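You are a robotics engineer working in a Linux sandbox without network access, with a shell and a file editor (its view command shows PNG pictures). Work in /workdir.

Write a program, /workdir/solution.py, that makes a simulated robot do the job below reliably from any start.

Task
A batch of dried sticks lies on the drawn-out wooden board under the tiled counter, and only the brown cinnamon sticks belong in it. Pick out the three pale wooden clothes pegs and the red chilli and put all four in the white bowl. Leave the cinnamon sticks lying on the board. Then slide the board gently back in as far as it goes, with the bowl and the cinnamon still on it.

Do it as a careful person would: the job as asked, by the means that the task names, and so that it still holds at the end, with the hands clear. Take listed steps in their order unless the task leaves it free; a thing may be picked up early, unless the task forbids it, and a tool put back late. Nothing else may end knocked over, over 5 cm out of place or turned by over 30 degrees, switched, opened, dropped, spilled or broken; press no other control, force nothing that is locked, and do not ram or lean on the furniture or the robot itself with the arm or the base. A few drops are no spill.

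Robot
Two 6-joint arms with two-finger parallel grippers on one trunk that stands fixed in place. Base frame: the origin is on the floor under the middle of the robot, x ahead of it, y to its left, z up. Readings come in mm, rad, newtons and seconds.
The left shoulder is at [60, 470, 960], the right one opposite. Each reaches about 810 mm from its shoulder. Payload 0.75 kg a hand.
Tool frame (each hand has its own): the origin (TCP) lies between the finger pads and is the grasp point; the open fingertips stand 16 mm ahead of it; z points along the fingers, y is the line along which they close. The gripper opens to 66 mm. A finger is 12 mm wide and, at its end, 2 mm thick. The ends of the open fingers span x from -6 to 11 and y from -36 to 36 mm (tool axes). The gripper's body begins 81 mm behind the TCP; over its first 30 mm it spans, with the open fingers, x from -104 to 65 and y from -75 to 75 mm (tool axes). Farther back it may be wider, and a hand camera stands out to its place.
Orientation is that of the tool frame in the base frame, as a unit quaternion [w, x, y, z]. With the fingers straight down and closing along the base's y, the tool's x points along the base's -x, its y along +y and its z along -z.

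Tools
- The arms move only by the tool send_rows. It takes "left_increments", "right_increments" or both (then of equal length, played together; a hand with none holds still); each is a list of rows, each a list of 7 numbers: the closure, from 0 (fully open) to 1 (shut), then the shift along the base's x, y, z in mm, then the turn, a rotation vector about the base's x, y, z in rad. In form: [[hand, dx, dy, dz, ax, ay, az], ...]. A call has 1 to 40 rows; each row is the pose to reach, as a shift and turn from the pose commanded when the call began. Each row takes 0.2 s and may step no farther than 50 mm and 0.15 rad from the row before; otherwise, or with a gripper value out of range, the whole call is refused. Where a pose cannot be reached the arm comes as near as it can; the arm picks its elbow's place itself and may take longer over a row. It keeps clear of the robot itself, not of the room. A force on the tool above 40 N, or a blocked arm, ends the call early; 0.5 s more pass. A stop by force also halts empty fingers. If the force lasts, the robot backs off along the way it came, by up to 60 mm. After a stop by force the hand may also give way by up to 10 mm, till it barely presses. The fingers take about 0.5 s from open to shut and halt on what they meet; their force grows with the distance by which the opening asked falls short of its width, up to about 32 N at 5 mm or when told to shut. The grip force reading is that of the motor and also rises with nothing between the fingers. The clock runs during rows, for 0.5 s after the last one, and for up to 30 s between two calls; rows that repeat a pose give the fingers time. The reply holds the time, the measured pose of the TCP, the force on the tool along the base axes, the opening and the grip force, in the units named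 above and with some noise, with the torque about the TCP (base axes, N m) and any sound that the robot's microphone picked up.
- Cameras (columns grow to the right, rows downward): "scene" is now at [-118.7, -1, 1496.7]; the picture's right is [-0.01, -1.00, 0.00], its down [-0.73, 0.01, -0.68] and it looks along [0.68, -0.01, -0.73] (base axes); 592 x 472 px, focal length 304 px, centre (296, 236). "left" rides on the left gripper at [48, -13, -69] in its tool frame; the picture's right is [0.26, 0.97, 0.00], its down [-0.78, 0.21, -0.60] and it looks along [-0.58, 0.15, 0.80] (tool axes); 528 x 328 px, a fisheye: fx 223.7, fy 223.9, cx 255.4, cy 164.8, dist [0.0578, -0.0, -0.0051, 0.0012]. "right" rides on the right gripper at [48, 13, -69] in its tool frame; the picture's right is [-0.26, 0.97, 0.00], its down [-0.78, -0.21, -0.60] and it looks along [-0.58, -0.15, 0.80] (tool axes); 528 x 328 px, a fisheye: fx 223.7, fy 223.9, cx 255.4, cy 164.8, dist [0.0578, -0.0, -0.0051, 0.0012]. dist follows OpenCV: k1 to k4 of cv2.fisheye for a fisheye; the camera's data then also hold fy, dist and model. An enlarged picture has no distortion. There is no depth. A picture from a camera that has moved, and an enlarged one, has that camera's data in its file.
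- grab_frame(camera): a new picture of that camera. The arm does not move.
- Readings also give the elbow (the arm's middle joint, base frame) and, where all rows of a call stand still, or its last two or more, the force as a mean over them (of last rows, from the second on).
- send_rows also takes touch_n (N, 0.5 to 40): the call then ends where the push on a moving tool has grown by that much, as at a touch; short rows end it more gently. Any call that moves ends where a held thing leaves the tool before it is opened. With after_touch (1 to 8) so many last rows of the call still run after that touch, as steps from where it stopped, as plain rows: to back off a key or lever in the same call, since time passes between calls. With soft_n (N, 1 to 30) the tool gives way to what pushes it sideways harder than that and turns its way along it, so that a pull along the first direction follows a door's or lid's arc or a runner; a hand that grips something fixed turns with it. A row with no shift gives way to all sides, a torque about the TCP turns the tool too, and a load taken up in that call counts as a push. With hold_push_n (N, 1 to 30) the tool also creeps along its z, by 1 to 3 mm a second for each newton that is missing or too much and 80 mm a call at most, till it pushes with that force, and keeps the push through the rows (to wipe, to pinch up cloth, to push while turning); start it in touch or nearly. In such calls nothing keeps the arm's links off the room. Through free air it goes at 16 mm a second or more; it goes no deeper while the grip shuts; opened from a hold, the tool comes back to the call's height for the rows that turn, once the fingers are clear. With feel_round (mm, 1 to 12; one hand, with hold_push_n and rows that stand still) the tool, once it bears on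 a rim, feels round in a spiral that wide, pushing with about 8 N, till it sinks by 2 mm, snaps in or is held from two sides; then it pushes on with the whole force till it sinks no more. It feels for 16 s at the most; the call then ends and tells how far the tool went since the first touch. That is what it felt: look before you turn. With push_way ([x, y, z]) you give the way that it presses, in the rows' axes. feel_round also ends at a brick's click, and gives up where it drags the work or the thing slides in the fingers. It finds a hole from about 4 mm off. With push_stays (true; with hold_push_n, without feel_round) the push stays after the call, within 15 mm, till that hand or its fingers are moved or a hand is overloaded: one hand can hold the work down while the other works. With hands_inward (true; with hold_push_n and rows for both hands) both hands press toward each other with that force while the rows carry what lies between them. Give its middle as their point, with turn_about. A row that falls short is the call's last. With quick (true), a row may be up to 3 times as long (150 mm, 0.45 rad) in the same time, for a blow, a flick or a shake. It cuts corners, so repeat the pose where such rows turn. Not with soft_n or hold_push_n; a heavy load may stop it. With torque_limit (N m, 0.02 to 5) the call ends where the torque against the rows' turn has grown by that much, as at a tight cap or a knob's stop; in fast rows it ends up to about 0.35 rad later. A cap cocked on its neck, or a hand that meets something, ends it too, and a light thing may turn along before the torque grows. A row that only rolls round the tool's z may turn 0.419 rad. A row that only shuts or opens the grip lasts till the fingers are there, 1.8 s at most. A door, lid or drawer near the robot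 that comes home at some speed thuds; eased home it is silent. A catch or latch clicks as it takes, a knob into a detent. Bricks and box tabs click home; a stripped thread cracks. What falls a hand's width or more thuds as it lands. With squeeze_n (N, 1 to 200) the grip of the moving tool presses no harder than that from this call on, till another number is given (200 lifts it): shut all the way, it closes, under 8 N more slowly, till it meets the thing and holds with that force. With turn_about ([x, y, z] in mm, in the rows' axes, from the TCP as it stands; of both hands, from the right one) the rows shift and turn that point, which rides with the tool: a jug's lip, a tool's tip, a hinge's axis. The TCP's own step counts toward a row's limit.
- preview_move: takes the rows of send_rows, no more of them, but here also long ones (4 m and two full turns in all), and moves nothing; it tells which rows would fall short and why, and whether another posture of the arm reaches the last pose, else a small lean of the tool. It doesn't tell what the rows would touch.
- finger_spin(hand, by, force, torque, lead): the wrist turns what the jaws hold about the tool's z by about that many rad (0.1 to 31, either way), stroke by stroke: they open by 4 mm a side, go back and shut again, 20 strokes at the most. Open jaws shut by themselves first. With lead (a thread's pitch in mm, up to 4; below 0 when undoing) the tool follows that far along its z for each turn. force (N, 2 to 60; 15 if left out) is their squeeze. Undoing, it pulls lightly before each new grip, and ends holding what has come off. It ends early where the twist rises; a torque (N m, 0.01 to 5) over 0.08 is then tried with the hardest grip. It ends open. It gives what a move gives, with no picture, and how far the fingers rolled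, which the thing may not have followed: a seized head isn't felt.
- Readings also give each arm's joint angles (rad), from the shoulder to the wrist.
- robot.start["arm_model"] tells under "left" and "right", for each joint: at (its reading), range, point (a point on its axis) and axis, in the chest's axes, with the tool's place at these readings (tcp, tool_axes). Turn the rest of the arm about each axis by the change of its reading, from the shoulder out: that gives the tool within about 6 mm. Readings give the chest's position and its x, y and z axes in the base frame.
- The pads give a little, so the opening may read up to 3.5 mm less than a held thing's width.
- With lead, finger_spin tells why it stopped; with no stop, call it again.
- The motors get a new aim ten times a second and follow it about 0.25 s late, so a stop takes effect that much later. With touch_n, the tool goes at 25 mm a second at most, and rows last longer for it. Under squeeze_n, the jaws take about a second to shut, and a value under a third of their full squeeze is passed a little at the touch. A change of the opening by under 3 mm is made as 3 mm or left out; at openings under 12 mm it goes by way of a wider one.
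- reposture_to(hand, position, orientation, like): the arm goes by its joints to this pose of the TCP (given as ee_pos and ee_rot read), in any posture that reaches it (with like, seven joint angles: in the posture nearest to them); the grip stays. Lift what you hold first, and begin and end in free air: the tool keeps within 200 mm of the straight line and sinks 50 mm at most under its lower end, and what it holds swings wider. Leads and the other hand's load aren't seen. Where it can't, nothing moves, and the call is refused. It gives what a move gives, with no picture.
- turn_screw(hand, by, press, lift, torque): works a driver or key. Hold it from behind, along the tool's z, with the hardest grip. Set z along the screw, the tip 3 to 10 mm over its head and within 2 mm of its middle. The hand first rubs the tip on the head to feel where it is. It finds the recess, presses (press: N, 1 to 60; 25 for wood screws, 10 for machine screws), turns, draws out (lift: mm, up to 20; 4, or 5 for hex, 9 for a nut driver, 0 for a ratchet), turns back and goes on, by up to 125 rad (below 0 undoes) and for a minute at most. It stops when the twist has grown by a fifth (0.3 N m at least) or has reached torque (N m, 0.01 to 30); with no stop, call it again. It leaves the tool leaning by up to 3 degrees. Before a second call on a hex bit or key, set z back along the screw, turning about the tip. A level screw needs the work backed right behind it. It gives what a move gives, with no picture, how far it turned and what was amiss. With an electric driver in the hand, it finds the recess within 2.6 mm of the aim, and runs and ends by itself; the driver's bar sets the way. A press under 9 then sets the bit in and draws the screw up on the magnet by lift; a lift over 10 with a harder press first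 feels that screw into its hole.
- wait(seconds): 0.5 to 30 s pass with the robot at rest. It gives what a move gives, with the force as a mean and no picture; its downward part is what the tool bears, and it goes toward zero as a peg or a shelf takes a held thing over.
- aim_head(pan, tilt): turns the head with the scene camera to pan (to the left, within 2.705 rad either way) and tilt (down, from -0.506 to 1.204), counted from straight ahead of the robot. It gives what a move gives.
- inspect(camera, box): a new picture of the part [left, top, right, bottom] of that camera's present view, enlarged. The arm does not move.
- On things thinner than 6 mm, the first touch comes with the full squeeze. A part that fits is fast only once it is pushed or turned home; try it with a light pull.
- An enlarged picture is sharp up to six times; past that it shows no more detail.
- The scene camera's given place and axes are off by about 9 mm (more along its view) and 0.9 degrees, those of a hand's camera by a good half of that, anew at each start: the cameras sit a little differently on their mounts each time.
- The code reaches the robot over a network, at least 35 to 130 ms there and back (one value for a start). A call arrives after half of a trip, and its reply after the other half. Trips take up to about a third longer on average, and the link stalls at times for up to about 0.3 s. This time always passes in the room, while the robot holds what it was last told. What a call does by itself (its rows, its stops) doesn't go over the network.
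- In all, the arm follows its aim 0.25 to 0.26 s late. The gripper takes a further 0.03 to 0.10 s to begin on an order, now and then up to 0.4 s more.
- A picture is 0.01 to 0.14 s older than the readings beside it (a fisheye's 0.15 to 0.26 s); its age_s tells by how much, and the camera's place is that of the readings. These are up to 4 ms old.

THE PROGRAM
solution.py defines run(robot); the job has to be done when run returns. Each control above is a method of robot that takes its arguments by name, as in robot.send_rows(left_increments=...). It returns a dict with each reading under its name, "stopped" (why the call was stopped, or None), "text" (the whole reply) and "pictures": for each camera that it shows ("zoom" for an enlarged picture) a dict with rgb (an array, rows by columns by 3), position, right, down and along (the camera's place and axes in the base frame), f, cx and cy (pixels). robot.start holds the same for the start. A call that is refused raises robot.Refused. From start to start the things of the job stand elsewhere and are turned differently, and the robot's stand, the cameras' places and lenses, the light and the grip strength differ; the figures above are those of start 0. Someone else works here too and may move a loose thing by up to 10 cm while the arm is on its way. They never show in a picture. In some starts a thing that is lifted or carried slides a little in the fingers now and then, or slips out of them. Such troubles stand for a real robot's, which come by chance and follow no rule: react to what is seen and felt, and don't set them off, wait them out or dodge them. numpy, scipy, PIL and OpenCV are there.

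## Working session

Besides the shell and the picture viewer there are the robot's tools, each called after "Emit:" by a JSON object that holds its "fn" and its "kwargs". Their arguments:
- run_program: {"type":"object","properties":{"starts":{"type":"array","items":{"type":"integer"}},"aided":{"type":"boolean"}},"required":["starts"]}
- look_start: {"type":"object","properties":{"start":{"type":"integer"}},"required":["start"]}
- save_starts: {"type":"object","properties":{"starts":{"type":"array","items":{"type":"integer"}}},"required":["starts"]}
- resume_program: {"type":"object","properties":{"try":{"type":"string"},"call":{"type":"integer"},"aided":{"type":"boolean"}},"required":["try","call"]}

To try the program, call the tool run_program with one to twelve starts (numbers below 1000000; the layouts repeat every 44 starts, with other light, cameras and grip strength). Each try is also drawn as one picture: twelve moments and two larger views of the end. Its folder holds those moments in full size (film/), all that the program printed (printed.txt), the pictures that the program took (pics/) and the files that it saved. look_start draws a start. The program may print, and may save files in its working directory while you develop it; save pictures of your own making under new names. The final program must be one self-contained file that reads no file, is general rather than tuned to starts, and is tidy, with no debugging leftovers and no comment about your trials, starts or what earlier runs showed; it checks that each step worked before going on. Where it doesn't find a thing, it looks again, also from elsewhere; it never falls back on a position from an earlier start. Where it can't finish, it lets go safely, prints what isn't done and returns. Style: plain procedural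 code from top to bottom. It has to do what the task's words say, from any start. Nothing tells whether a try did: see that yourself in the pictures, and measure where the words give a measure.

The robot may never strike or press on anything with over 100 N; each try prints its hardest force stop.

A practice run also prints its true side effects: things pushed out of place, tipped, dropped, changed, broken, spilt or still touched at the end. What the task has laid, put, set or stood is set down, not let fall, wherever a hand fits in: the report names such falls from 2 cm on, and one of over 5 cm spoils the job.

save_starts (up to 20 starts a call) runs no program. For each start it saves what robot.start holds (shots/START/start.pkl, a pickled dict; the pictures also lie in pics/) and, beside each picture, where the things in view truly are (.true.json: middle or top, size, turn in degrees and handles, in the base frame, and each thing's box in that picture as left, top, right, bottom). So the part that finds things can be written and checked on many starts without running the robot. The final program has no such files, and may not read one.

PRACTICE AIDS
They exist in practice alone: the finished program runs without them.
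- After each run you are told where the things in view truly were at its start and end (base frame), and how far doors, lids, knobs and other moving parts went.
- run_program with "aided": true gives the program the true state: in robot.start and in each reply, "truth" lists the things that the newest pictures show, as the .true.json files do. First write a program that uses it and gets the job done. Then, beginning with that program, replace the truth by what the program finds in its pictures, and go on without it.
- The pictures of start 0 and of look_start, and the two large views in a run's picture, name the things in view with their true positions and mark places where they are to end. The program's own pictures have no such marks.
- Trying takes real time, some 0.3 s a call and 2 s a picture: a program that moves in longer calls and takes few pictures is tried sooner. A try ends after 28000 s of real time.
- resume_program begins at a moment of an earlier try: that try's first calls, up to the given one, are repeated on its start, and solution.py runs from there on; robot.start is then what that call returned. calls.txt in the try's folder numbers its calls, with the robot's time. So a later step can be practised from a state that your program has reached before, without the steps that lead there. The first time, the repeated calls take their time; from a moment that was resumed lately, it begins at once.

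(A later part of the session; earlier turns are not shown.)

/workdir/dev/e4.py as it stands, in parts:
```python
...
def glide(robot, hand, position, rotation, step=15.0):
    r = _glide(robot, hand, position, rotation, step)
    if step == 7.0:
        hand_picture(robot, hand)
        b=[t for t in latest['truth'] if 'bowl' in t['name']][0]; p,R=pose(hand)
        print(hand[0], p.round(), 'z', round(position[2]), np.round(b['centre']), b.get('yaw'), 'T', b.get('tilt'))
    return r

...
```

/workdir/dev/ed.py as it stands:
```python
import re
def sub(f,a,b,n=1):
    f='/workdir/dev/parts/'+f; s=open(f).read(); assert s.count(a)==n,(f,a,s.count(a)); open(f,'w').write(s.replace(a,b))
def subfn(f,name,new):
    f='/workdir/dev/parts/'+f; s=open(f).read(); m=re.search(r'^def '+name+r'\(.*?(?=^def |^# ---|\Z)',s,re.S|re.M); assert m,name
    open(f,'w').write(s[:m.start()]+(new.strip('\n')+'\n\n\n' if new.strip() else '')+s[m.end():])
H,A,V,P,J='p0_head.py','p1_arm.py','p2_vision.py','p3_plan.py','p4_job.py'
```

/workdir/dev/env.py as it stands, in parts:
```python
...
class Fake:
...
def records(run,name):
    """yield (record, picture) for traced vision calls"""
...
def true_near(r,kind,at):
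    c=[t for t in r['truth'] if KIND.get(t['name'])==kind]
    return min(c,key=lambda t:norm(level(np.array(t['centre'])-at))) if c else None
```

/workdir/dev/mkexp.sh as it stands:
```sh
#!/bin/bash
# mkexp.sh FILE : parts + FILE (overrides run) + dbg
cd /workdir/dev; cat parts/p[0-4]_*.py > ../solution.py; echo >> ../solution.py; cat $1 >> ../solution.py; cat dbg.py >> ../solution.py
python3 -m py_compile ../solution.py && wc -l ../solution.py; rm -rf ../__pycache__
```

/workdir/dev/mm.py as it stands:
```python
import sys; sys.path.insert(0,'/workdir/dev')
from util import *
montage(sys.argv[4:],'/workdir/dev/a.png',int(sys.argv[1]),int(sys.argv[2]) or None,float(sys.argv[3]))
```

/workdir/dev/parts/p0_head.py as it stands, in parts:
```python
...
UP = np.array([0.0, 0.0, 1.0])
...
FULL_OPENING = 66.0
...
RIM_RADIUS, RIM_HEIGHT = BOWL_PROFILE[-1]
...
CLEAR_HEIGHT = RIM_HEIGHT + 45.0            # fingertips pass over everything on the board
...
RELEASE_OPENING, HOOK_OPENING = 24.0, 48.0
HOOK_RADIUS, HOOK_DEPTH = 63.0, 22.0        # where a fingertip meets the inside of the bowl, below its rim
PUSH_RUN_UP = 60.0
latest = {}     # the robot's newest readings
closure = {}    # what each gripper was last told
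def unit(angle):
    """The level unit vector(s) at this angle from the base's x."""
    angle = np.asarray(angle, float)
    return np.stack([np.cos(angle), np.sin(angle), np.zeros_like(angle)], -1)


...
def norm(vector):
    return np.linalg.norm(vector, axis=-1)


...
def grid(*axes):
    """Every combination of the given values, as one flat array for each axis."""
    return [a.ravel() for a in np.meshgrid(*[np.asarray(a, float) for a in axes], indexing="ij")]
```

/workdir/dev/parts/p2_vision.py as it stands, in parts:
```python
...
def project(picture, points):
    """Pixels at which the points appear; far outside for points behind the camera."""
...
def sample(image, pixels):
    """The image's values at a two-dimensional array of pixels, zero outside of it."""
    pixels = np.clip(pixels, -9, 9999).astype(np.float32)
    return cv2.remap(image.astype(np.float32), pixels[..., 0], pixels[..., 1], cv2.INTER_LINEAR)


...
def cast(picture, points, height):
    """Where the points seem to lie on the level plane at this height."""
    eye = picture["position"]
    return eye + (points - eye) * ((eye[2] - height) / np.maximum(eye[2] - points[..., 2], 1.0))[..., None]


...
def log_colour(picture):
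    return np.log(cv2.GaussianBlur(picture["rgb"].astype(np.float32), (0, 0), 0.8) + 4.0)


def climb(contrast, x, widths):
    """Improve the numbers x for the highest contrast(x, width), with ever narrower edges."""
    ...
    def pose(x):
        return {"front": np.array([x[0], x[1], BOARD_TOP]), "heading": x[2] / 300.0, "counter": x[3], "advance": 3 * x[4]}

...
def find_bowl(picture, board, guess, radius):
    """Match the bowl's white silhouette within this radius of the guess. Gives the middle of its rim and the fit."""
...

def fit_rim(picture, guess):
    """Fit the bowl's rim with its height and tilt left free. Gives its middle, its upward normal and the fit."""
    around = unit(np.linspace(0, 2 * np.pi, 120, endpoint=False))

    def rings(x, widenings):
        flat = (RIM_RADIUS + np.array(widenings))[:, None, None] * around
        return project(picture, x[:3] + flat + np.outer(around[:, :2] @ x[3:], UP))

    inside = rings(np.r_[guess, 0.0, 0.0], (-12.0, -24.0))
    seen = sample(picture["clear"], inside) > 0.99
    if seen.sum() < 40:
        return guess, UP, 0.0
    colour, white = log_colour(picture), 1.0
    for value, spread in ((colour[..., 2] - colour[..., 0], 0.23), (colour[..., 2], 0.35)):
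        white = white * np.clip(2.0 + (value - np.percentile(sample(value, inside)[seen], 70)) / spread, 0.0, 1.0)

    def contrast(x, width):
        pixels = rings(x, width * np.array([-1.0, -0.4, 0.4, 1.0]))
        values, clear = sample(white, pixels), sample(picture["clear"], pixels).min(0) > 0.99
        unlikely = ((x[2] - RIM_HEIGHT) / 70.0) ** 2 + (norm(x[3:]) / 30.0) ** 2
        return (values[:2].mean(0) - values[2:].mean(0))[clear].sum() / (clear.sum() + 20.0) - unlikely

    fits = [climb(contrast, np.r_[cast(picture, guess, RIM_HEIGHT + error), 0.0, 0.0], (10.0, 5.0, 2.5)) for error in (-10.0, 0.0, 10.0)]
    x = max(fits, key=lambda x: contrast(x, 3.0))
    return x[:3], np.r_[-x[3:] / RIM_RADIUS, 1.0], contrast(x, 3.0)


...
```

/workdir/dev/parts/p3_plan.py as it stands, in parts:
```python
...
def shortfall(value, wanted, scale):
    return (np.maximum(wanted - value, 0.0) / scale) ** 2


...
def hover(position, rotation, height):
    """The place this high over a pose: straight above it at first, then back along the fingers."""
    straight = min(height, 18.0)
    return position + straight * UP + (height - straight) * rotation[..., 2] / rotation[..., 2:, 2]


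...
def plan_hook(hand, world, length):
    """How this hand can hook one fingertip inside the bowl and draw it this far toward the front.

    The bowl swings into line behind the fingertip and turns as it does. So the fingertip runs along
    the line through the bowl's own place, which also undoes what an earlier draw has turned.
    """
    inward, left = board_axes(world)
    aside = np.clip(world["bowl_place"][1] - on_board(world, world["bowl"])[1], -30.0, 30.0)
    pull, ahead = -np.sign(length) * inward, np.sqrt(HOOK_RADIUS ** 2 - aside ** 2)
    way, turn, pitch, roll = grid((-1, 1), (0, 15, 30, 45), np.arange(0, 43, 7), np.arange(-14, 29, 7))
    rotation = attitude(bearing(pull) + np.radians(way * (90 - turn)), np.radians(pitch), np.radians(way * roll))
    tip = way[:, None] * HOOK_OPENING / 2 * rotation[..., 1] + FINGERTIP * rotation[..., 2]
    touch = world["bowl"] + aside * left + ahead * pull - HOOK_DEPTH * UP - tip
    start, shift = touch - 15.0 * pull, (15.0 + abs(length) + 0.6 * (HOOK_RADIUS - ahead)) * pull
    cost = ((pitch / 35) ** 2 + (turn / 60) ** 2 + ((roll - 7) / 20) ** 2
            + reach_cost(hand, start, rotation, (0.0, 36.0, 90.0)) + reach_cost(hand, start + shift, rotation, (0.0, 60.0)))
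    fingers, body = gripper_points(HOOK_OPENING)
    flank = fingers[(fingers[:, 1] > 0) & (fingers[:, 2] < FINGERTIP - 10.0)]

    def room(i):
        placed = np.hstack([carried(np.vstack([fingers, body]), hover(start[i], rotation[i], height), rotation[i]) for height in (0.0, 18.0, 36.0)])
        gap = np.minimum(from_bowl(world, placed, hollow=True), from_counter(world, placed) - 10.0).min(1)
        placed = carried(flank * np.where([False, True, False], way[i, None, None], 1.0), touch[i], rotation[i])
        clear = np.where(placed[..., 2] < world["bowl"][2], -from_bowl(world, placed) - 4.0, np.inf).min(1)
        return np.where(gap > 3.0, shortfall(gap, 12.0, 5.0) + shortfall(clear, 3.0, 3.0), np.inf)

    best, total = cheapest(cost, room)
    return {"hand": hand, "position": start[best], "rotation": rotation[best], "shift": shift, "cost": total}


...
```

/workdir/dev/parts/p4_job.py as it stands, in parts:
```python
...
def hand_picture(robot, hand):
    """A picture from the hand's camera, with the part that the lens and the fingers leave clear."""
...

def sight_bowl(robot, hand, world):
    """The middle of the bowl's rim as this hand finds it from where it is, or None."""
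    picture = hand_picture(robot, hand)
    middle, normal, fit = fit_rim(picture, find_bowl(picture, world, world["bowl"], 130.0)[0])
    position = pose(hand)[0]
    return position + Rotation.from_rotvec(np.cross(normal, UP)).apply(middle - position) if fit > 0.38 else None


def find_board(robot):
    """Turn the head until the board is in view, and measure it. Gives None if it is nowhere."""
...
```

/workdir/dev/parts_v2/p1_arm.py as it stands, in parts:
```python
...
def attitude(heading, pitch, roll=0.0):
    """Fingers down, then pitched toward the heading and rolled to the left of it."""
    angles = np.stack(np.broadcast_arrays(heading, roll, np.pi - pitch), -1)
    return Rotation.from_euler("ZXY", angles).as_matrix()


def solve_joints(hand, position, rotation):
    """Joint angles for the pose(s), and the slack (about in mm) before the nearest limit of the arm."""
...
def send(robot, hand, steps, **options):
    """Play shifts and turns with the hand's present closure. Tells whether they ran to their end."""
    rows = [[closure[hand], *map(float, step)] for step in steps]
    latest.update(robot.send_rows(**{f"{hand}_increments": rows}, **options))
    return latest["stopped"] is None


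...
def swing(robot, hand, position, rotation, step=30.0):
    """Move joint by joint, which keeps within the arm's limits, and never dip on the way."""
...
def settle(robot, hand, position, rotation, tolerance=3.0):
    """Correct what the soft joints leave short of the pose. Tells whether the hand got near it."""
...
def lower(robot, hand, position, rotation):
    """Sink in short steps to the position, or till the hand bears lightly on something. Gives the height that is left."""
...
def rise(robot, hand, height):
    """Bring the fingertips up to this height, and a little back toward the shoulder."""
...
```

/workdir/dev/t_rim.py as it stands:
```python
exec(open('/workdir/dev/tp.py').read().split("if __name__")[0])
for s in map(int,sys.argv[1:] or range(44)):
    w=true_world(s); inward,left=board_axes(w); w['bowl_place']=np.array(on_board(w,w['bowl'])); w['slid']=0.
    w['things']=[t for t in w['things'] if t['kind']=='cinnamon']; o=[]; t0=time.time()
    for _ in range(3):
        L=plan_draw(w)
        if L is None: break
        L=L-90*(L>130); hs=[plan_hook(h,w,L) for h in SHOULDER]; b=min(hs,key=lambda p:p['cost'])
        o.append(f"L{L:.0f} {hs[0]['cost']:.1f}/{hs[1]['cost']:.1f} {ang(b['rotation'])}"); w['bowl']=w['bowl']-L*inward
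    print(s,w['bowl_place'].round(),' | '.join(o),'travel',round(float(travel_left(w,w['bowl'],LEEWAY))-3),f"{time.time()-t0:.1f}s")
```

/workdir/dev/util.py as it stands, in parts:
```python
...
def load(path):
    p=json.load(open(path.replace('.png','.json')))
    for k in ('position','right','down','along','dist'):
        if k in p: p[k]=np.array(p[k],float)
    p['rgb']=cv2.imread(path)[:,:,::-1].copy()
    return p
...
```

Emit:
{"fn": "resume_program", "kwargs": {"try": "015_start9", "call": 108, "aided": true}}

```text
start 9: the program ran to its end; ended at 265 s after 89 calls; force stops 0; side effects: bowl was pushed out of place; dried chilli was let fall 3 cm into its place; dolly peg was let fall 2 cm into its place; picture: runs/019_start9/film.png
truly, at the start (base frame, mm): dried chilli middle [461.0, 152.0, 806.0], turned -100.0 degrees; soup bowl middle [682.0, 102.0, 830.0], turned -45.0 degrees; dolly peg middle [583.0, 215.0, 805.0], turned -45.0 degrees; dolly peg middle [618.0, 250.0, 805.0], turned -45.0 degrees; dolly peg middle [718.0, -93.0, 805.0], turned 80.0 degrees; pull-out board middle [728.0, 144.0, 786.0], slid to 200.0 (shut 0.0, open 200.0)
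truly, at the end (base frame, mm): dried chilli middle [488.0, -80.0, 810.0], turned -16.0 degrees; soup bowl middle [483.0, -86.0, 830.0], turned -33.0 degrees; dolly peg middle [486.0, -79.0, 822.0], turned -10.0 degrees; dolly peg middle [475.0, -93.0, 821.0], turned -15.0 degrees; dolly peg middle [718.0, -93.0, 805.0], turned 80.0 degrees; pull-out board middle [728.0, 144.0, 786.0], slid to 200.0 (shut 0.0, open 200.0)
truly, parts that move: pull-out board slides from 0 (shut) to 200 (open) mm: 200 at the start, 199.9 to 200 on the way, 200 at the end
#8 draw_bowl True
#15 draw_bowl True
#22 draw_bowl True
l [603.  74. 838.] z 844 [671. 100. 830.] -48.0 T 0
l [585.  58. 841.] z 844 [651.  87. 830.] -44.0 T 0
l [573.  44. 844.] z 844 [636.  78. 830.] -37.0 T 0
l [561.  32. 845.] z 844 [624.  67. 830.] -35.0 T 0
l [546.  18. 844.] z 844 [609.  54. 830.] -31.0 T 0
l [533.   5. 845.] z 844 [595.  43. 830.] -24.0 T 0
l [518.  -9. 846.] z 844 [581.  30. 831.] -23.0 T 0
l [506. -21. 845.] z 844 [567.  18. 832.] -23.0 T 2
l [492. -36. 848.] z 844 [553.   4. 830.] -21.0 T 0
l [480. -49. 850.] z 844 [541. -11. 830.] -23.0 T 0
l [482. -44. 848.] z 856 [541. -11. 830.] -23.0 T 0
#59 draw_bowl True
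r [490. -87. 842.] z 847 [541. -23. 830.] -33.0 T 0
r [ 476. -102.  846.] z 847 [529. -38. 830.] -33.0 T 0
r [ 465. -114.  848.] z 847 [519. -49. 830.] -33.0 T 0
r [ 452. -126.  850.] z 847 [508. -61. 831.] -34.0 T 1
r [ 437. -139.  848.] z 847 [495. -75. 834.] -35.0 T 5
r [ 426. -150.  849.] z 847 [484. -86. 831.] -33.0 T 1
r [ 433. -145.  862.] z 855 [483. -86. 830.] -33.0 T 0
#87 draw_bowl True
#89 draw_bowl False
None
calls 89 clock 264.5 real 301
```

```bash
cd /workdir; grep -v "^< find_things\|^< measure\|^< settle\|^> settle\|TRUTH" runs/019_start9/log.txt | cut -c1-200 | head -90; ls runs/019_start9/pics/*left.png | tr '\n' ' '
```

```text
   #1 aim_head {'pan': 0.05, 'tilt': 0.78}
   #2 grab_frame {'camera': 'scene'}
   #3 inspect {'camera': 'scene', 'box': [169, 164, 393, 314]}
< find_board {front=[ 461.2 -137.   800. ] heading=0.78 counter=465.32 advance=5.79 fit=1.01}
   #4 inspect {'camera': 'scene', 'box': [169, 164, 393, 314]}
< find_bowl [[676.5  85.8 861. ], 0.87]
< survey {front=[ 461.2 -137.   800. ] heading=0.78 counter=465.32 slid=0.00 in_bowl=[] offset=[0. 0. 0.] bowl=[676.5  85.8 861. ] bowl_place=[309.7   7.8] things=[{kind=peg at=[ 725.3 -106.1  806. ] 
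> draw_bowl []
< plan_draw 262.00
< plan_hook {hand=left position=[615.1  56.1 847.9] rotation=(-75, 42, 7) shift=[-133.3 -131.1   -0. ] cost=1.80}
< plan_hook {hand=right position=[628.4  38.5 860.3] rotation=(135, 0, 14) shift=[-133.3 -131.1   -0. ] cost=inf}
   #5 t163 l n19 d[ 334.4 -319.1 -209.6] a[-20.2 -37.5 -74.2] -> [583.6 123.1 930.4] F[-16.8   8.9   0.2] op48.0 g0.0  
   #6 grab_frame {'camera': 'left'}
< find_bowl [[664.7 106.6 861. ], 0.36]
< fit_rim [[668.2 103.  849.4], [0. 0. 1.], 0.69]
< sight_bowl [671.7 104.8 852.8]
   #7 t164 l n4 d[ 13.9 -16.6 -35.7] a[-0.2 -1.5 -0.2] -> [596.2 106.3 893.1] F[-17.3   8.7   2.1] op48.0 g0.2  
   #8 grab_frame {'camera': 'left'}
< find_bowl [[667.6 118.7 861. ], 0.36]
< fit_rim [[669.3 113.1 859.9], [-0. -0.  1.], 0.33]
< sight_bowl None
< draw_bowl True
   #9 t166 l n4 d[-7.1  4.8 42.7] a[0. 0. 0.] -> [589.1 109.6 910.7] F[-0.8  0.1 -7.4] op48.0 g0.1  
   #10 t170 l n17 d[-339.1  330.4  199.3] a[22.6 38.1 74.5] -> [ 255.8  435.5 1143.2] F[ 7.7 -2.8  6.6] op48.0 g0.0  
   #11 inspect {'camera': 'scene', 'box': [169, 164, 393, 314]}
< find_bowl [[676.5  85.8 861. ], 0.87]
< survey {front=[ 461.2 -137.   800. ] heading=0.78 counter=465.32 slid=0.00 in_bowl=[] offset=[0. 0. 0.] bowl=[676.5  85.8 861. ] bowl_place=[309.7   7.8] things=[{kind=peg at=[ 725.3 -106.1  806. ] 
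> draw_bowl []
< plan_draw 262.00
< plan_hook {hand=left position=[615.1  56.1 847.9] rotation=(-75, 42, 7) shift=[-133.3 -131.1   -0. ] cost=1.81}
< plan_hook {hand=right position=[628.4  38.5 860.3] rotation=(135, 0, 14) shift=[-133.3 -131.1   -0. ] cost=inf}
   #12 t176 l n19 d[ 334.4 -318.4 -205.3] a[-23.3 -37.1 -73.5] -> [585.5 124.  929.6] F[-16.9   8.   -0.6] op48.0 g0.0  
   #13 grab_frame {'camera': 'left'}
< find_bowl [[664.9 106.9 861. ], 0.37]
< fit_rim [[668.4 102.7 849.8], [0. 0. 1.], 0.70]
< sight_bowl [671.6 104.6 852.7]
   #14 t178 l n4 d[ 11.9 -17.6 -35. ] a[ 0.  -1.5 -0.9] -> [596.  105.1 895. ] F[-15.7   8.6   3.1] op48.0 g0.1  
   #15 grab_frame {'camera': 'left'}
< find_bowl [[667.3 117.9 861. ], 0.36]
< fit_rim [[667.  117.1 863.3], [-0. -0.  1.], 0.32]
< sight_bowl None
< draw_bowl True
   #16 t180 l n4 d[-6.7  4.6 40.8] a[0. 0. 0.] -> [590.5 108.6 911.6] F[ 6.  -2.5 -6.8] op48.0 g0.1  
   #17 t184 l n17 d[-340.5  331.4  198.4] a[22.6 38.3 74.4] -> [ 257.1  435.7 1141.5] F[ 7.7 -2.8  6.9] op48.0 g0.1  
   #18 inspect {'camera': 'scene', 'box': [169, 164, 393, 314]}
< find_bowl [[676.5  85.8 861. ], 0.87]
< survey {front=[ 461.2 -137.   800. ] heading=0.78 counter=465.32 slid=0.00 in_bowl=[] offset=[0. 0. 0.] bowl=[676.5  85.8 861. ] bowl_place=[309.7   7.8] things=[{kind=peg at=[ 725.4 -106.1  806. ] 
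> draw_bowl []
< plan_draw 262.00
< plan_hook {hand=left position=[615.1  56.2 847.9] rotation=(-75, 42, 7) shift=[-133.3 -131.1   -0. ] cost=1.80}
< plan_hook {hand=right position=[628.5  38.5 860.3] rotation=(135, 0, 14) shift=[-133.3 -131.1   -0. ] cost=inf}
   #19 t190 l n19 d[ 333.1 -318.5 -203.6] a[-23.2 -37.2 -73.3] -> [582.1 122.9 931. ] F[-16.7   9.6   0.3] op48.0 g0.1  
   #20 grab_frame {'camera': 'left'}
< find_bowl [[664.2 107.1 861. ], 0.35]
< fit_rim [[668.  103.4 849.5], [0. 0. 1.], 0.69]
< sight_bowl [671.5 105.1 852.9]
   #21 t191 l n4 d[ 15.2 -16.1 -36.2] a[-0.  -1.3 -0.4] -> [598.2 107.4 893.2] F[-17.8   9.2   2.1] op48.0 g0.1  
   #22 grab_frame {'camera': 'left'}
< find_bowl [[667.6 118.7 861. ], 0.36]
< fit_rim [[668.5 114.7 862.7], [-0. -0.  1.], 0.31]
< sight_bowl None
< draw_bowl True
   #23 t193 l n4 d[-7.1  4.8 42.6] a[0. 0. 0.] -> [591.6 111.  911.7] F[ 2.3 -0.9 -8. ] op48.0 g0.1  
   #24 t197 l n17 d[-341.6  329.   198.3] a[22.4 38.2 74. ] -> [ 256.   432.9 1143.1] F[ 8.8 -3.4  6. ] op48.0 g0.1  
   #25 inspect {'camera': 'scene', 'box': [169, 164, 393, 314]}
< find_bowl [[676.5  85.8 861. ], 0.87]
< survey {front=[ 461.2 -137.   800. ] heading=0.78 counter=465.32 slid=0.00 in_bowl=[] offset=[0. 0. 0.] bowl=[676.5  85.8 861. ] bowl_place=[309.7   7.8] things=[{kind=peg at=[ 725.5 -106.1  806. ] 
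> draw_bowl []
< plan_draw 262.00
< plan_hook {hand=left position=[615.1  56.1 847.9] rotation=(-75, 42, 7) shift=[-133.3 -131.1   -0. ] cost=1.81}
< plan_hook {hand=right position=[628.4  38.5 860.3] rotation=(135, 0, 14) shift=[-133.3 -131.1   -0. ] cost=inf}
   #26 t203 l n19 d[ 334.2 -315.7 -205.2] a[-23.2 -37.2 -73.4] -> [582.8 123.5 929.8] F[-12.4   7.    0.6] op48.0 g0.0  
   #27 grab_frame {'camera': 'left'}
< find_bowl [[665.6 106.5 861. ], 0.39]
< fit_rim [[668.6 102.2 850.7], [0. 0. 1.], 0.70]
< sight_bowl [671.2 104.2 853.2]
   #28 t205 l n4 d[ 14.2 -17.6 -34.7] a[ 0.1 -1.  -0.2] -> [598.3 105.9 896.4] F[-7.7  4.4  3.4] op48.0 g0.0  
   #29 grab_frame {'camera': 'left'}
< find_bowl [[669.2 116.3 861. ], 0.37]
< fit_rim [[671.6 110.7 852.9], [0.1 0.1 1. ], 0.54]
< sight_bowl [673.8 112.8 857.3]
   #30 t206 l n3 d[  7.9  -7.4 -16.3] a[ 0.2 -0.3 -0.2] -> [605.1  98.7 878.8] F[-14.9   8.1   2.3] op48.0 g0.0  
> lower [left, [612.5  83.2 844.1], (-75, 42, 7)]
   #31 t208 l n5 d[  7.4 -15.5 -12. ] a[-0.1  0.   0.1] -> [613.9  83.3 867.5] F[-22.7  12.4   1.4] op48.0 g0.0  
   #32 t209 l n3 d[-1.4 -0.1 -9.3] a[-0.2  0.3 -0.1] -> [613.7  82.  861.1] F[ 3.1 -0.6  4.9] op48.0 g0.1  
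   #33 t210 l n3 d[-1.2  1.2 -6.8] a[ 0.3  0.3 -0.1] -> [611.7  82.6 853.8] F[-5.8  3.1  3.4] op48.0 g0.0  
   #34 t211 l n2 d[ 0.8  0.6 -4. ] a[0.3 0.2 0.1] -> [611.2  83.9 846.8] F[-22.   11.6   2.2] op48.0 g0.1  
   #35 t212 l n2 d[ 1.3 -0.7 -4. ] a[-0.4 -0.4  0.2] -> [610.4  82.8 842.3] F[-17.    9.1   3.7] op48.0 g0.1  
< lower -1.83
   #36 t213 l n1 d[ 0.  0. 12.] a[0. 0. 0.] -> [610.5  83.2 843.7] F[-14.4   6.6  -0.9] op48.0 g0.0  
runs/019_start9/pics/138_left.png runs/019_start9/pics/141_left.png runs/019_start9/pics/147_left.png runs/019_start9/pics/149_left.png runs/019_start9/pics/155_left.png runs/019_start9/pics/157_left.png runs/019_start9/pics/163_left.png runs/019_start9/pics/165_left.png runs/019_start9/pics/175_left.png runs/019_start9/pics/177_left.png runs/019_start9/pics/179_left.png runs/019_start9/pics/181_left.png runs/019_start9/pics/183_left.png runs/019_start9/pics/185_left.png runs/019_start9/pics/187_left.png runs/019_start9/pics/189_left.png runs/019_start9/pics/192_left.png runs/019_start9/pics/194_left.png runs/019_start9/pics/196_left.png 
```

```bash
cd /workdir/runs/019_start9/pics; python3 ../../../dev/mm.py 3 528 1.0 163_left.png 165_left.png 175_left.png 177_left.png 183_left.png 194_left.png
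```

```text
(no output)
```

View /workdir/dev/a.png

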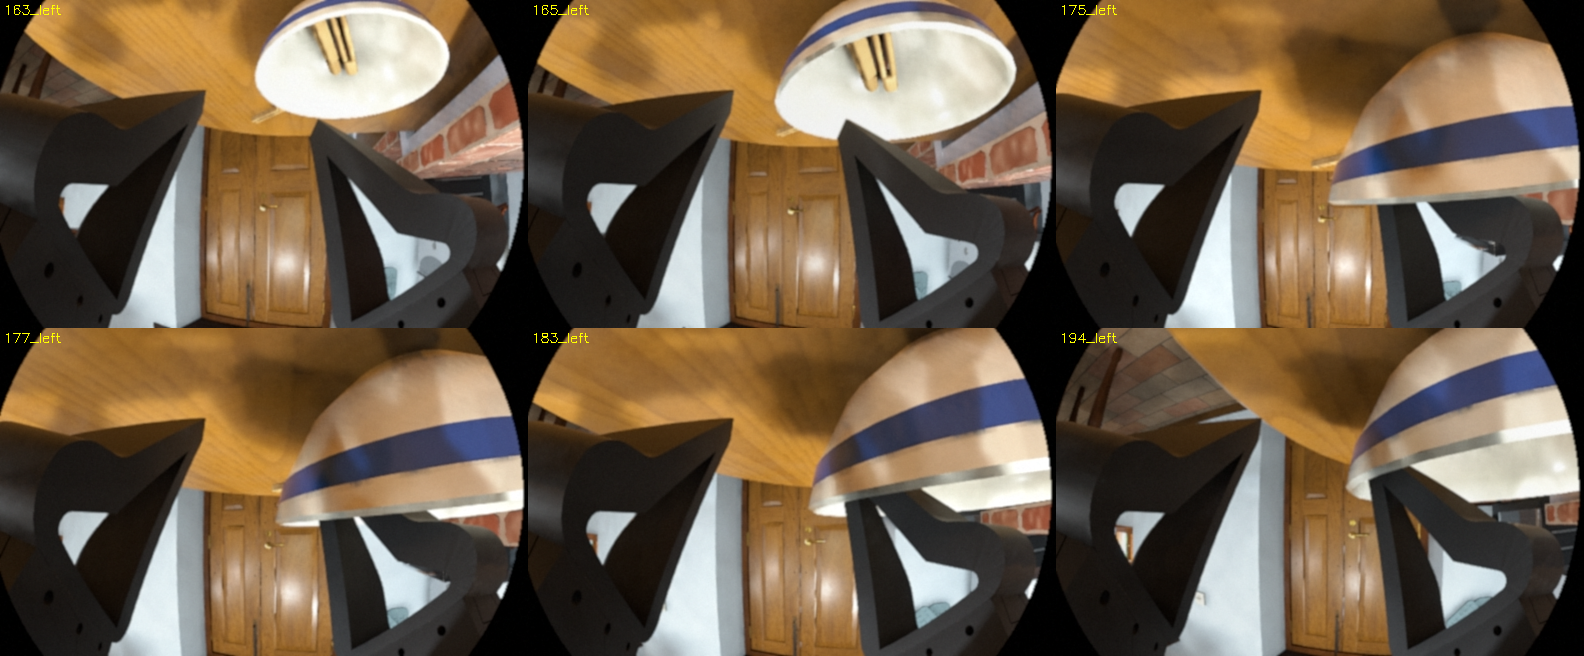

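```bash
cd /workdir/dev; cat > tb5.py <<'EOF'
from env import *
run='../runs/019_start9'; ims=[]
for n in ('138','141','149','157','165'):
    p=util.load(f'{run}/pics/{n}_left.png')
    A=np.array([p['right'],p['down'],p['along']]).T; B=np.array([[0.26,0.97,0],[-0.78,0.21,-0.60],[-0.58,0.15,0.80]]).T
    R=Rotation.from_matrix(A@np.linalg.inv(B)); tcp=p['position']-R.apply([48,-13,-69]); q=R.as_quat()
    latest.update(left_ee_pos=tcp,left_ee_rot=[q[3],*q[:3]],left_opening=48.)
    p=hand_picture(Fake(p,'left'),'left'); im=p['rgb'].copy()
    for g,col in (([667.6,118.7,861],(0,255,0)),([671.5,105,853],(255,0,255))):
        m,nrm,f=fit_rim(p,np.array(g)); print(n,m,nrm*74,round(f,2))
        a=unit(np.linspace(0,6.3,90)); cv2.polylines(im,[(project(p,m+74*a-np.outer(74*a[:,:2]@nrm[:2],UP))*16).astype(np.int32)],True,col,1,shift=4)
    colour, white = log_colour(p), 1.0
    inside=project(p,np.array([m+r*a for r in (62,50)])); seen=sample(p['clear'],inside)>.99
    for value, spread in ((colour[..., 2] - colour[..., 0], 0.23), (colour[..., 2], 0.35)):
        white = white * np.clip(2.0 + (value - np.percentile(sample(value, inside)[seen], 70)) / spread, 0.0, 1.0)
    w=np.dstack([white*255,white*255,np.where(p['clear'],white*255,128)]).astype(np.uint8)
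    ims.append(np.vstack([im[:200,200:],w[:200,200:]]))
cv2.imwrite('m0.png',np.hstack(ims)[...,::-1])
EOF
python3 tb5.py
```

```text
138 [668.3 102.9 849.3] [ 3.2  1.6 74. ] 0.69
138 [668.4 102.8 849.2] [ 3.2  1.6 74. ] 0.7
141 [666.2 120.9 864.6] [-0.1 -4.  74. ] 0.33
141 [672.7 104.5 850.4] [ 3.7  1.9 74. ] 0.57
149 [667.6 116.5 863.3] [-2.1 -2.6 74. ] 0.32
149 [669.9 109.5 857.2] [ 0.7 -1.9 74. ] 0.33
157 [666.6 119.7 863.7] [-1.5 -2.5 74. ] 0.31
157 [670.  110.5 856.6] [ 3.2 -1.8 74. ] 0.33
165 [668.7 116.2 862.1] [ 1.  -2.9 74. ] 0.34
165 [672.9 106.  851.7] [ 3.   2.8 74. ] 0.57
```

View /workdir/dev/m0.png

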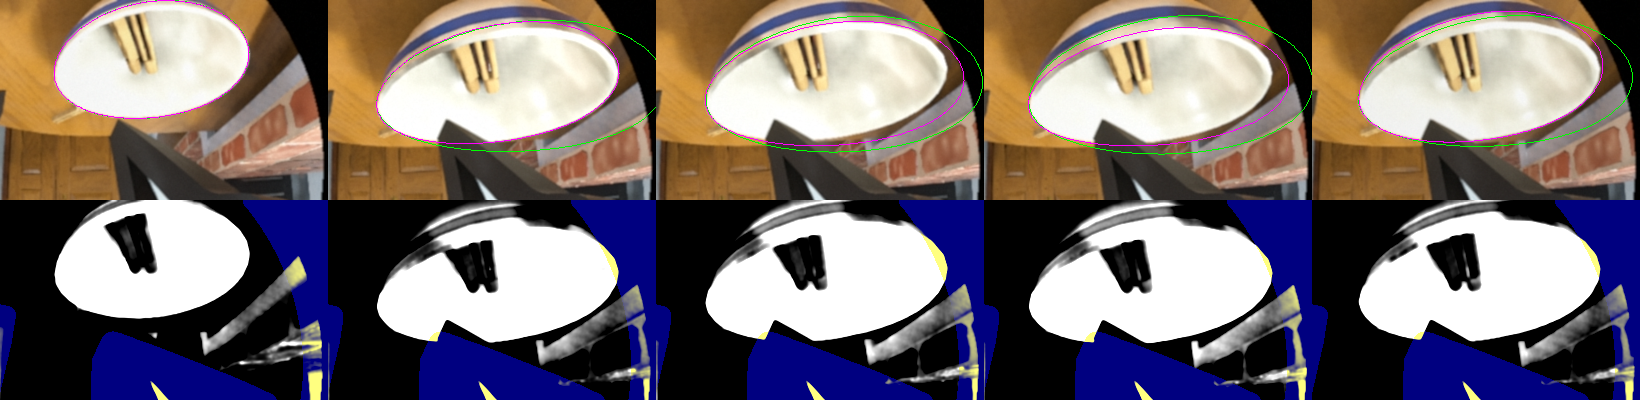

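```bash
cd /workdir/dev; python3 - <<'EOF'
from ed import *
subfn(V,'fit_rim','''
def fit_rim(picture, guess):
    """Fit the bowl's rim with its height and tilt left free. Gives its middle, its upward normal and the fit."""
    around = unit(np.linspace(0, 2 * np.pi, 120, endpoint=False))
    inside = project(picture, guess + np.array([0.65, 0.85])[:, None, None] * RIM_RADIUS * around)
    seen = sample(picture["clear"], inside) > 0.99
    if seen.sum() < 40:
        return guess, UP, 0.0
    colour, white = log_colour(picture), 1.0
    for value, spread in ((colour[..., 2] - colour[..., 0], 0.23), (colour[..., 2], 0.35)):
        white = white * np.clip(2.0 + (value - np.percentile(sample(value, inside)[seen], 70)) / spread, 0.0, 1.0)

    def contrast(x, width):
        rim = project(picture, x[:3] + RIM_RADIUS * around + np.outer(around[:, :2] @ x[3:], UP))
        outward = (np.roll(rim, 1, 0) - np.roll(rim, -1, 0))[:, ::-1] * (1.0, -1.0)
        pixels = rim + np.array([-1.0, -0.4, 0.4, 1.0])[:, None, None] * 1.5 * width * outward / norm(outward)[:, None]
        values, clear = sample(white, pixels), sample(picture["clear"], pixels).min(0) > 0.99
        unlikely = ((x[2] - RIM_HEIGHT) / 70.0) ** 2 + (norm(x[3:]) / 30.0) ** 2
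        return (values[:2].mean(0) - values[2:].mean(0))[clear].sum() / (clear.sum() + 20.0) - unlikely

    fits = [climb(contrast, np.r_[cast(picture, guess, RIM_HEIGHT + error), 0.0, 0.0], (12.0, 6.0, 2.5)) for error in (-16.0, -4.0, 8.0)]
    x = max(fits, key=lambda x: contrast(x, 3.0))
    return x[:3], np.r_[-x[3:] / RIM_RADIUS, 1.0], contrast(x, 3.0)
''')
EOF
python3 tb5.py
cat > tb4.py <<'EOF'
from env import *
ims=[]
for run in sys.argv[1:]:
  for r,p in records(run,'find_bowl'):
    if r['hand']=='zoom': continue
    t0=time.time(); g,f2=find_bowl(p,r['args'][1],r['args'][2],130.); m,n,f=fit_rim(p,g); t=true_near(r,'bowl',g); tcp,R=pose(r['hand'])
    c=tcp+Rotation.from_rotvec(np.cross(n,UP)).apply(m-tcp)
    T=np.array(t['centre'][:2]) if t else np.zeros(2)
    print(len(ims),run[-6:],r['call'],r['hand'][0],f"p{np.degrees(np.arccos(-R[2,2])):.0f} h{tcp[2]-861:.0f}",f"{f:.2f}",(c-[*T,861]).round(), end=' | ' if len(ims)%3<2 else '\n')
    a=unit(np.linspace(0,6.3,90)); im=p['rgb'].copy(); cv2.polylines(im,[(project(p,m+74*a-np.outer(74*a[:,:2]@n[:2],UP))*16).astype(np.int32)],True,(0,255,0),1,shift=4)
    cv2.putText(im,f"{len(ims)} {f:.2f}",(5,25),0,.9,(255,255,0),2); ims.append(cv2.resize(im,None,fx=.6,fy=.6,interpolation=cv2.INTER_AREA))
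while len(ims)%6: ims.append(ims[0]*0)
cv2.imwrite('m0.png',np.vstack([np.hstack(ims[i:i+6]) for i in range(0,len(ims),6)])[...,::-1])
EOF
python3 tb4.py ../runs/015_start9 ../runs/015_start1 ../runs/015_start41 ../runs/014_start15 ../runs/015_start26
```

```text
138 [668.3 102.7 849.3] [ 2.5  1.7 74. ] 0.77
138 [668.5 102.6 849. ] [ 2.5  1.7 74. ] 0.77
141 [673.4 103.7 850.6] [ 3.9  1.7 74. ] 0.62
141 [673.5 103.5 850.6] [ 3.9  1.6 74. ] 0.62
149 [667.4 116.8 863.8] [-1.1 -4.1 74. ] 0.35
149 [673. 103. 850.] [ 3.7  1.6 74. ] 0.63
157 [668.  117.1 864. ] [-1.3 -4.  74. ] 0.35
157 [672.9 104.4 850.8] [ 4.3  1.5 74. ] 0.63
165 [672.8 106.8 851.8] [ 3.2  3.  74. ] 0.63
165 [674.3 103.4 851.7] [ 3.2  1.6 74. ] 0.64
0 start9 29 l p39 h95 0.65 [  1.  17. -17.] | 1 start9 31 l p26 h77 0.67 [ -9.  15. -17.] | 2 start9 33 l p35 h39 0.63 [  0.  16. -17.]
3 start9 63 l p36 h106 0.61 [ -2.  16. -17.] | 4 start9 65 l p26 h41 0.63 [ -6.  16. -14.] | 5 start9 94 l p36 h111 0.62 [ -2.  16. -17.]
6 start9 96 l p25 h52 0.62 [ -7.  16. -15.] | 7 start9 110 l p25 h73 0.67 [  2.  20. -12.] | 8 start9 112 l p26 h37 0.68 [  4.  21. -12.]
9 start9 164 r p42 h134 0.82 [ 6. -2. -1.] | 10 start9 167 r p39 h61 0.63 [ 6. -3. -6.] | 11 start9 182 l p21 h72 0.74 [11. 15. -6.]
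12 start9 184 l p22 h38 0.66 [13. 17. -6.] | 13 start1 24 r p35 h88 0.77 [-2. -0. -4.] | 14 start1 27 r p30 h35 0.64 [-0. -0. -3.]
15 start1 61 r p35 h100 0.60 [-2. -0. -2.] | 16 start1 64 r p35 h43 0.64 [-1. -0. -4.] | 17 start1 76 r p21 h74 0.73 [-2. -4. -3.]
18 start1 78 r p22 h39 0.73 [-1. -3. -4.] | 19 start1 141 r p30 h112 0.63 [-2. -2. -2.] | 20 start1 144 r p30 h52 0.64 [-4. -1. -5.]
21 start1 218 r p26 h105 0.69 [-5.  0. -2.] | 22 start1 221 r p25 h49 0.69 [-2. -1. -2.] | 23 tart41 23 l p29 h80 0.74 [ 3. -3. -4.]
24 tart41 26 l p35 h46 0.68 [ 2. -7. -1.] | 25 tart41 57 r p22 h108 0.74 [ 5. -8. -6.] | 26 tart41 59 r p20 h40 0.70 [11. -8. -5.]
27 tart41 87 r p26 h108 0.61 [ 8. -7. -5.] | 28 tart41 90 r p26 h59 0.74 [ 9. -8. -6.] | 29 tart41 119 l p32 h119 0.73 [ 6. -5.  1.]
30 tart41 121 l p30 h58 0.73 [ 4. -6. -1.] | 31 tart41 133 r p20 h74 0.81 [ 2. -2. -7.] | 32 tart41 135 r p22 h41 0.79 [ 3. -2. -8.]
33 tart15 22 l p25 h95 0.00 [-426.   92.    0.] | 34 tart15 24 l p25 h25 0.00 [-426.   92.    0.] | 35 tart15 67 l p27 h111 0.00 [-426.   92.    0.]
36 tart15 69 l p25 h39 0.00 [-426.   92.    0.] | 37 tart15 100 l p23 h108 0.00 [-425.   91.    0.] | 38 tart15 103 l p25 h44 0.00 [-425.   91.    0.]Traceback (most recent call last):
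  File "/workdir/dev/tb4.py", line 6, in <module>
    t0=time.time(); g,f2=find_bowl(p,r['args'][1],r['args'][2],130.); m,n,f=fit_rim(p,g); t=true_near(r,'bowl',g); tcp,R=pose(r['hand'])
                         ~~~~~~~~~^^^^^^^^^^^^^^^^^^^^^^^^^^^^^^^^^^
  File "<string>", line 427, in find_bowl
  File "<string>", line 321, in inside_edge
  File "<string>", line 315, in on_board
  File "<string>", line 310, in board_axes
IndexError: only integers, slices (`:`), ellipsis (`...`), numpy.newaxis (`None`) and integer or boolean arrays are valid indices
```

```bash
cd /workdir/dev; python3 - <<'EOF'
from ed import *
sub(V,'''        return (values[:2].mean(0) - values[2:].mean(0))[clear].sum() / (clear.sum() + 20.0) - unlikely
''','''        return (1.6 * values[:2].mean(0) - values[2:].mean(0) - 0.6)[clear].sum() / (clear.sum() + 20.0) - unlikely
''')
EOF
python3 tb5.py;  python3 tb4.py ../runs/015_start9 ../runs/015_start1 ../runs/015_start41 ../runs/015_start26
```

```text
138 [668.6 102.6 848.9] [ 2.5  1.7 74. ] 0.76
138 [668.6 102.6 848.9] [ 2.8  1.7 74. ] 0.76
141 [663.  129.9 861.5] [ 8.9 -1.  74. ] 0.29
141 [673.6 103.4 850.5] [ 4.   1.6 74. ] 0.6
149 [668.6 114.4 863.3] [-3.  -3.8 74. ] 0.22
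149 [672.8 103.8 850.4] [ 4.1  1.5 74. ] 0.62
157 [661.5 135.  862.4] [ 9.6  0.5 74. ] 0.28
157 [673.1 104.3 850.8] [ 4.4  1.4 74. ] 0.61
165 [674.2 103.4 851.7] [ 3.4  1.6 74. ] 0.63
165 [674.3 103.3 851.7] [ 3.4  1.6 74. ] 0.63
0 start9 29 l p39 h95 0.63 [  1.  17. -17.] | 1 start9 31 l p26 h77 0.66 [ -9.  15. -17.] | 2 start9 33 l p35 h39 0.61 [  1.  15. -16.]
3 start9 63 l p36 h106 0.55 [ -1.  16. -16.] | 4 start9 65 l p26 h41 0.61 [ -6.  16. -14.] | 5 start9 94 l p36 h111 0.56 [ -1.  16. -16.]
6 start9 96 l p25 h52 0.61 [ -7.  16. -15.] | 7 start9 110 l p25 h73 0.66 [  3.  20. -12.] | 8 start9 112 l p26 h37 0.67 [  4.  21. -12.]
9 start9 164 r p42 h134 0.82 [ 7. -2. -1.] | 10 start9 167 r p39 h61 0.63 [ 6. -4. -7.] | 11 start9 182 l p21 h72 0.74 [11. 15. -5.]
12 start9 184 l p22 h38 0.65 [13. 16. -5.] | 13 start1 24 r p35 h88 0.77 [-2. -0. -4.] | 14 start1 27 r p30 h35 0.64 [-1. -0. -3.]
15 start1 61 r p35 h100 0.47 [-1. -0. -2.] | 16 start1 64 r p35 h43 0.64 [-1. -0. -4.] | 17 start1 76 r p21 h74 0.73 [-2. -4. -5.]
18 start1 78 r p22 h39 0.73 [-1. -4. -5.] | 19 start1 141 r p30 h112 0.58 [-1. -2. -2.] | 20 start1 144 r p30 h52 0.63 [-4. -1. -5.]
21 start1 218 r p26 h105 0.69 [-5.  1. -2.] | 22 start1 221 r p25 h49 0.70 [-1. -1. -2.] | 23 tart41 23 l p29 h80 0.73 [ 2. -3. -4.]
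24 tart41 26 l p35 h46 0.68 [ 2. -7. -1.] | 25 tart41 57 r p22 h108 0.72 [ 8. -8. -5.] | 26 tart41 59 r p20 h40 0.70 [10. -8. -5.]
27 tart41 87 r p26 h108 0.49 [ 9. -6. -4.] | 28 tart41 90 r p26 h59 0.74 [ 9. -8. -6.] | 29 tart41 119 l p32 h119 0.68 [ 6. -6.  1.]
30 tart41 121 l p30 h58 0.73 [ 3. -6. -1.] | 31 tart41 133 r p20 h74 0.80 [ 2. -2. -8.] | 32 tart41 135 r p22 h41 0.79 [ 3. -2. -7.]
33 tart26 25 r p34 h89 0.75 [-2. -4. -4.] | 34 tart26 28 r p30 h37 0.62 [ 0. -5. -5.] | 35 tart26 57 r p35 h100 0.34 [-0. -5. -7.]
36 tart26 60 r p30 h48 0.64 [ 1. -4. -4.] | 37 tart26 89 r p35 h104 0.50 [-2. -4. -4.] | 38 tart26 92 r p35 h49 0.66 [ 1. -4. -4.]
39 tart26 106 r p21 h74 0.73 [-2. -8. -5.] | 40 tart26 108 r p23 h44 0.73 [-3. -6. -7.] | 41 tart26 172 r p30 h112 0.61 [-1. -4. -3.]
42 tart26 175 r p30 h58 0.73 [ 1. -3. -3.] | 
```

```bash
cd /workdir/dev; python3 - <<'EOF'
from ed import *
sub(V,'''(1.6 * values[:2].mean(0) - values[2:].mean(0) - 0.6)''','''(values[:2].mean(0) - values[2:].mean(0))''')
sub(V,'''    fits = [climb(contrast, np.r_[cast(picture, guess, RIM_HEIGHT + error), 0.0, 0.0], (12.0, 6.0, 2.5)) for error in (-16.0, -4.0, 8.0)]
    x = max(fits, key=lambda x: contrast(x, 3.0))
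''','''    x = climb(contrast, np.r_[guess, 0.0, 0.0], (12.0, 6.0, 2.5))
''')
subfn(J,'sight_bowl','''
def sight_bowl(robot, hand, world):
    """The middle of the bowl's rim as this hand finds it from where it is, or None."""
    picture, position = hand_picture(robot, hand), pose(hand)[0]
    rough = find_bowl(picture, world, world["bowl"], 130.0)[0]
    guesses = [world["bowl"], *[cast(picture, rough, RIM_HEIGHT + error) for error in (-16.0, -4.0, 8.0)]]
    middle, normal, fit = max((fit_rim(picture, guess) for guess in guesses), key=lambda rim: rim[2])
    return position + Rotation.from_rotvec(np.cross(normal, UP)).apply(middle - position) if fit > 0.4 else None
''')
sub(H,'HOOK_RADIUS, HOOK_DEPTH = 63.0, 22.0 ','HOOK_RADIUS, HOOK_DEPTH = 64.0, 19.0 ')
sub(P,'grid((-1, 1), (0, 15, 30, 45), np.arange(0, 43, 7), np.arange(-14, 29, 7))','grid((-1, 1), (0, 15, 30, 40, 50), np.arange(0, 43, 7), np.arange(-21, 29, 7))')
sub(P,'''touch[i], rotation[i])
        clear''','''touch[i] - 10.0 * UP - 3.0 * pull, rotation[i])
        clear''')
sub(P,'shortfall(clear, 3.0, 3.0)','shortfall(clear, 3.0, 3.5)')
EOF
python3 t_rim.py
```

```text
0 [291.   3.] L154 0.8/inf (-60, 28, 0) | L90 0.8/4.2 (-60, 28, 0) travel 287 0.1s
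1 [115. -56.] L38 6.5/1.6 (-45, 0, 14) travel 304 0.0s
2 [282.   4.] L146 0.6/inf (-60, 21, 0) | L90 0.8/0.6 (-45, 0, 7) travel 279 0.0s
3 [139.  -3.] L40 1.6/0.9 (135, 0, -7) travel 282 0.0s
4 [238.   4.] L102 1.4/13.0 (-75, 35, 7) | L90 1.7/0.7 (135, 0, -7) travel 235 0.0s
5 [194. -38.] L38 3.4/4.8 (-85, 42, 21) travel 225 0.0s
6 [199. -58.] L38 1.7/4.8 (-75, 42, 7) travel 220 0.0s
7 [231.  -2.] L94 1.4/11.3 (-75, 35, 7) | L90 1.7/0.8 (-45, 0, 7) travel 227 0.0s
8 [115.  -1.] L38 1.7/0.5 (135, 0, -7) travel 304 0.0s
9 [320.   3.] L182 1.7/inf (-75, 42, 7) | L90 1.7/0.8 (-45, 0, 7) travel 315 0.0s
10 [224. -53.] L82 1.4/10.6 (-75, 35, 7) | L90 1.7/1.5 (-45, 0, 7) travel 215 0.0s
11 [134.   8.] L38 1.4/0.6 (-45, 0, 7) travel 285 0.0s
12 [320.   3.] L182 1.7/inf (-75, 42, 7) | L90 1.7/0.8 (-45, 0, 7) travel 315 0.0s
13 [120.  12.] L38 1.4/0.5 (-45, 0, 7) travel 299 0.0s
14 [211.  50.] L38 0.5/7.1 (-60, 14, 0) travel 208 0.0s
15 [185.  -3.] L38 0.8/3.5 (-60, 21, 0) travel 234 0.0s
16 [115.   4.] L38 1.4/1.5 (-75, 35, 7) travel 304 0.0s
17 [197.  19.] L38 1.0/4.8 (-60, 28, 7) travel 222 0.0s
18 [211.   3.] L38 1.4/6.3 (-75, 35, 7) travel 208 0.0s
19 [255.   3.] L118 0.6/inf (-60, 21, 0) | L90 0.8/0.7 (135, 0, -7) travel 251 0.1s
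20 [100.   3.] L38 1.6/0.4 (135, 0, 0) travel 319 0.0s
21 [281.   4.] L144 1.7/inf (-75, 42, 7) | L90 1.4/4.5 (-75, 35, 7) travel 277 0.0s
22 [272.   4.] L136 1.4/inf (-75, 35, 7) | L90 1.7/0.7 (135, 0, -7) travel 269 0.0s
23 [97.  4.] L38 1.4/1.5 (-75, 35, 7) travel 322 0.0s
24 [76.  3.] L28 1.7/0.2 (135, 0, 0) travel 331 0.0s
25 [105.   4.] L38 1.4/1.5 (-75, 35, 7) travel 314 0.0s
26 [110. -54.] L38 6.4/1.5 (135, 0, -14) travel 309 0.0s
27 [177.   6.] L38 1.4/2.1 (-75, 35, 7) travel 242 0.0s
28 [221.  -8.] L84 0.8/10.6 (-60, 28, 0) | L90 0.9/0.7 (135, 0, -7) travel 217 0.0s
29 [185. -25.] L38 1.9/4.4 (-75, 42, 7) travel 234 0.0s
30 [152.   8.] L38 1.4/4.9 (-75, 35, 7) travel 267 0.0s
31 [193.   4.] L38 1.4/inf (-75, 35, 7) travel 226 0.0s
32 [215.  -3.] L38 1.4/7.6 (-75, 35, 7) travel 204 0.0s
33 [135.  77.] L40 0.6/3.9 (-60, 21, 0) travel 286 0.0s
34 [143.  51.] L38 0.6/4.8 (-60, 21, 0) travel 276 0.0s
35 [272.   4.] L136 1.4/inf (-75, 35, 7) | L90 1.7/0.7 (135, 0, -7) travel 269 0.0s
36 [248.   4.] L112 1.7/inf (-75, 42, 7) | L90 1.4/4.4 (-75, 35, 7) travel 245 0.0s
37 [177.  18.] L38 1.2/2.0 (-60, 28, 7) travel 242 0.0s
38 [216.   3.] L80 1.4/8.0 (-75, 35, 7) | L90 1.7/0.7 (-45, 0, 7) travel 213 0.0s
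39 [328.   3.] L192 1.7/inf (-75, 42, 7) | L90 1.7/0.7 (135, 0, -7) travel 325 0.0s
40 [256.   4.] L118 1.7/inf (-75, 42, 7) | L90 1.4/4.7 (-75, 35, 7) travel 251 0.0s
41 [119.   7.] L38 1.4/0.5 (-45, 0, 7) travel 300 0.0s
42 [215.  34.] L38 0.8/7.2 (-60, 28, 0) travel 204 0.0s
43 [95. 65.] L38 0.7/0.2 (135, 0, 0) travel 324 0.0s
```

```bash
cd /workdir/dev; cat > e5.py <<'EOF'

def run(robot):
    latest.update(robot.start); closure.update(left=0.0, right=0.0)
    world = {"front": np.array([458.,-126,800]), "heading": np.pi/4, "counter": 462., "bowl": np.array([671.,104,853]), "things": []}
    hand='left'; pull=unit(np.radians(225)); lat=unit(np.radians(135))
    def look(tag):
        hand_picture(robot, hand)
        b=[t for t in latest['truth'] if 'bowl' in t['name']][0]; p,R=pose(hand); tip=p+op/2*R[:,1]+16*R[:,2]; c=np.array(b['centre'])
        print(tag, 'ahead', round((tip-c)@pull), 'tiplat', round(tip@lat), 'z', round(tip[2]), 'bowl', round(c@pull), round(c@lat), b.get('yaw'), 'T', b.get('tilt'))
    for turn,pitch,roll,op in TRIALS:
        rotation = attitude(np.radians(225+90-turn), np.radians(pitch), np.radians(roll))
        position = world['bowl'] + (64-15)*pull - 19*UP - op/2*rotation[:,1] - 16*rotation[:,2]
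        closure[hand] = 1.0 - op / FULL_OPENING
        swing(robot, hand, hover(position, rotation, 90.0), rotation)
        for height in (55.0, 36.0):
            bowl = sight_bowl(robot, hand, world)
            if bowl is not None:
                position, world["bowl"] = position + bowl - world["bowl"], bowl
            settle(robot, hand, hover(position, rotation, height), rotation, tolerance=height / 7)
        print(turn,pitch,roll,op,'seen',round(world['bowl']@pull),round(world['bowl']@lat),round(world['bowl'][2]), 'slack', solve_joints(hand,position,rotation)[1].round())
        lower(robot, hand, position, rotation); look(' in')
        send(robot, hand, [[0.0, 0.0, 12.0, 0.0, 0.0, 0.0]])
        for d in (15,30,50,70,95):
            glide(robot, hand, position + d*pull, rotation, step=7.0); look(' drag')
        glide(robot, hand, pose(hand)[0] + 6.0 * UP - 12.0 * pull, rotation, step=7.0)
        rise(robot, hand, CLEAR_HEIGHT); world['bowl']=world['bowl']+80*pull
TRIALS=((30,42,7,48),(45,42,7,0),(30,35,-7,48))
EOF
./mkexp.sh e5.py
```

```text
1248 ../solution.py
```

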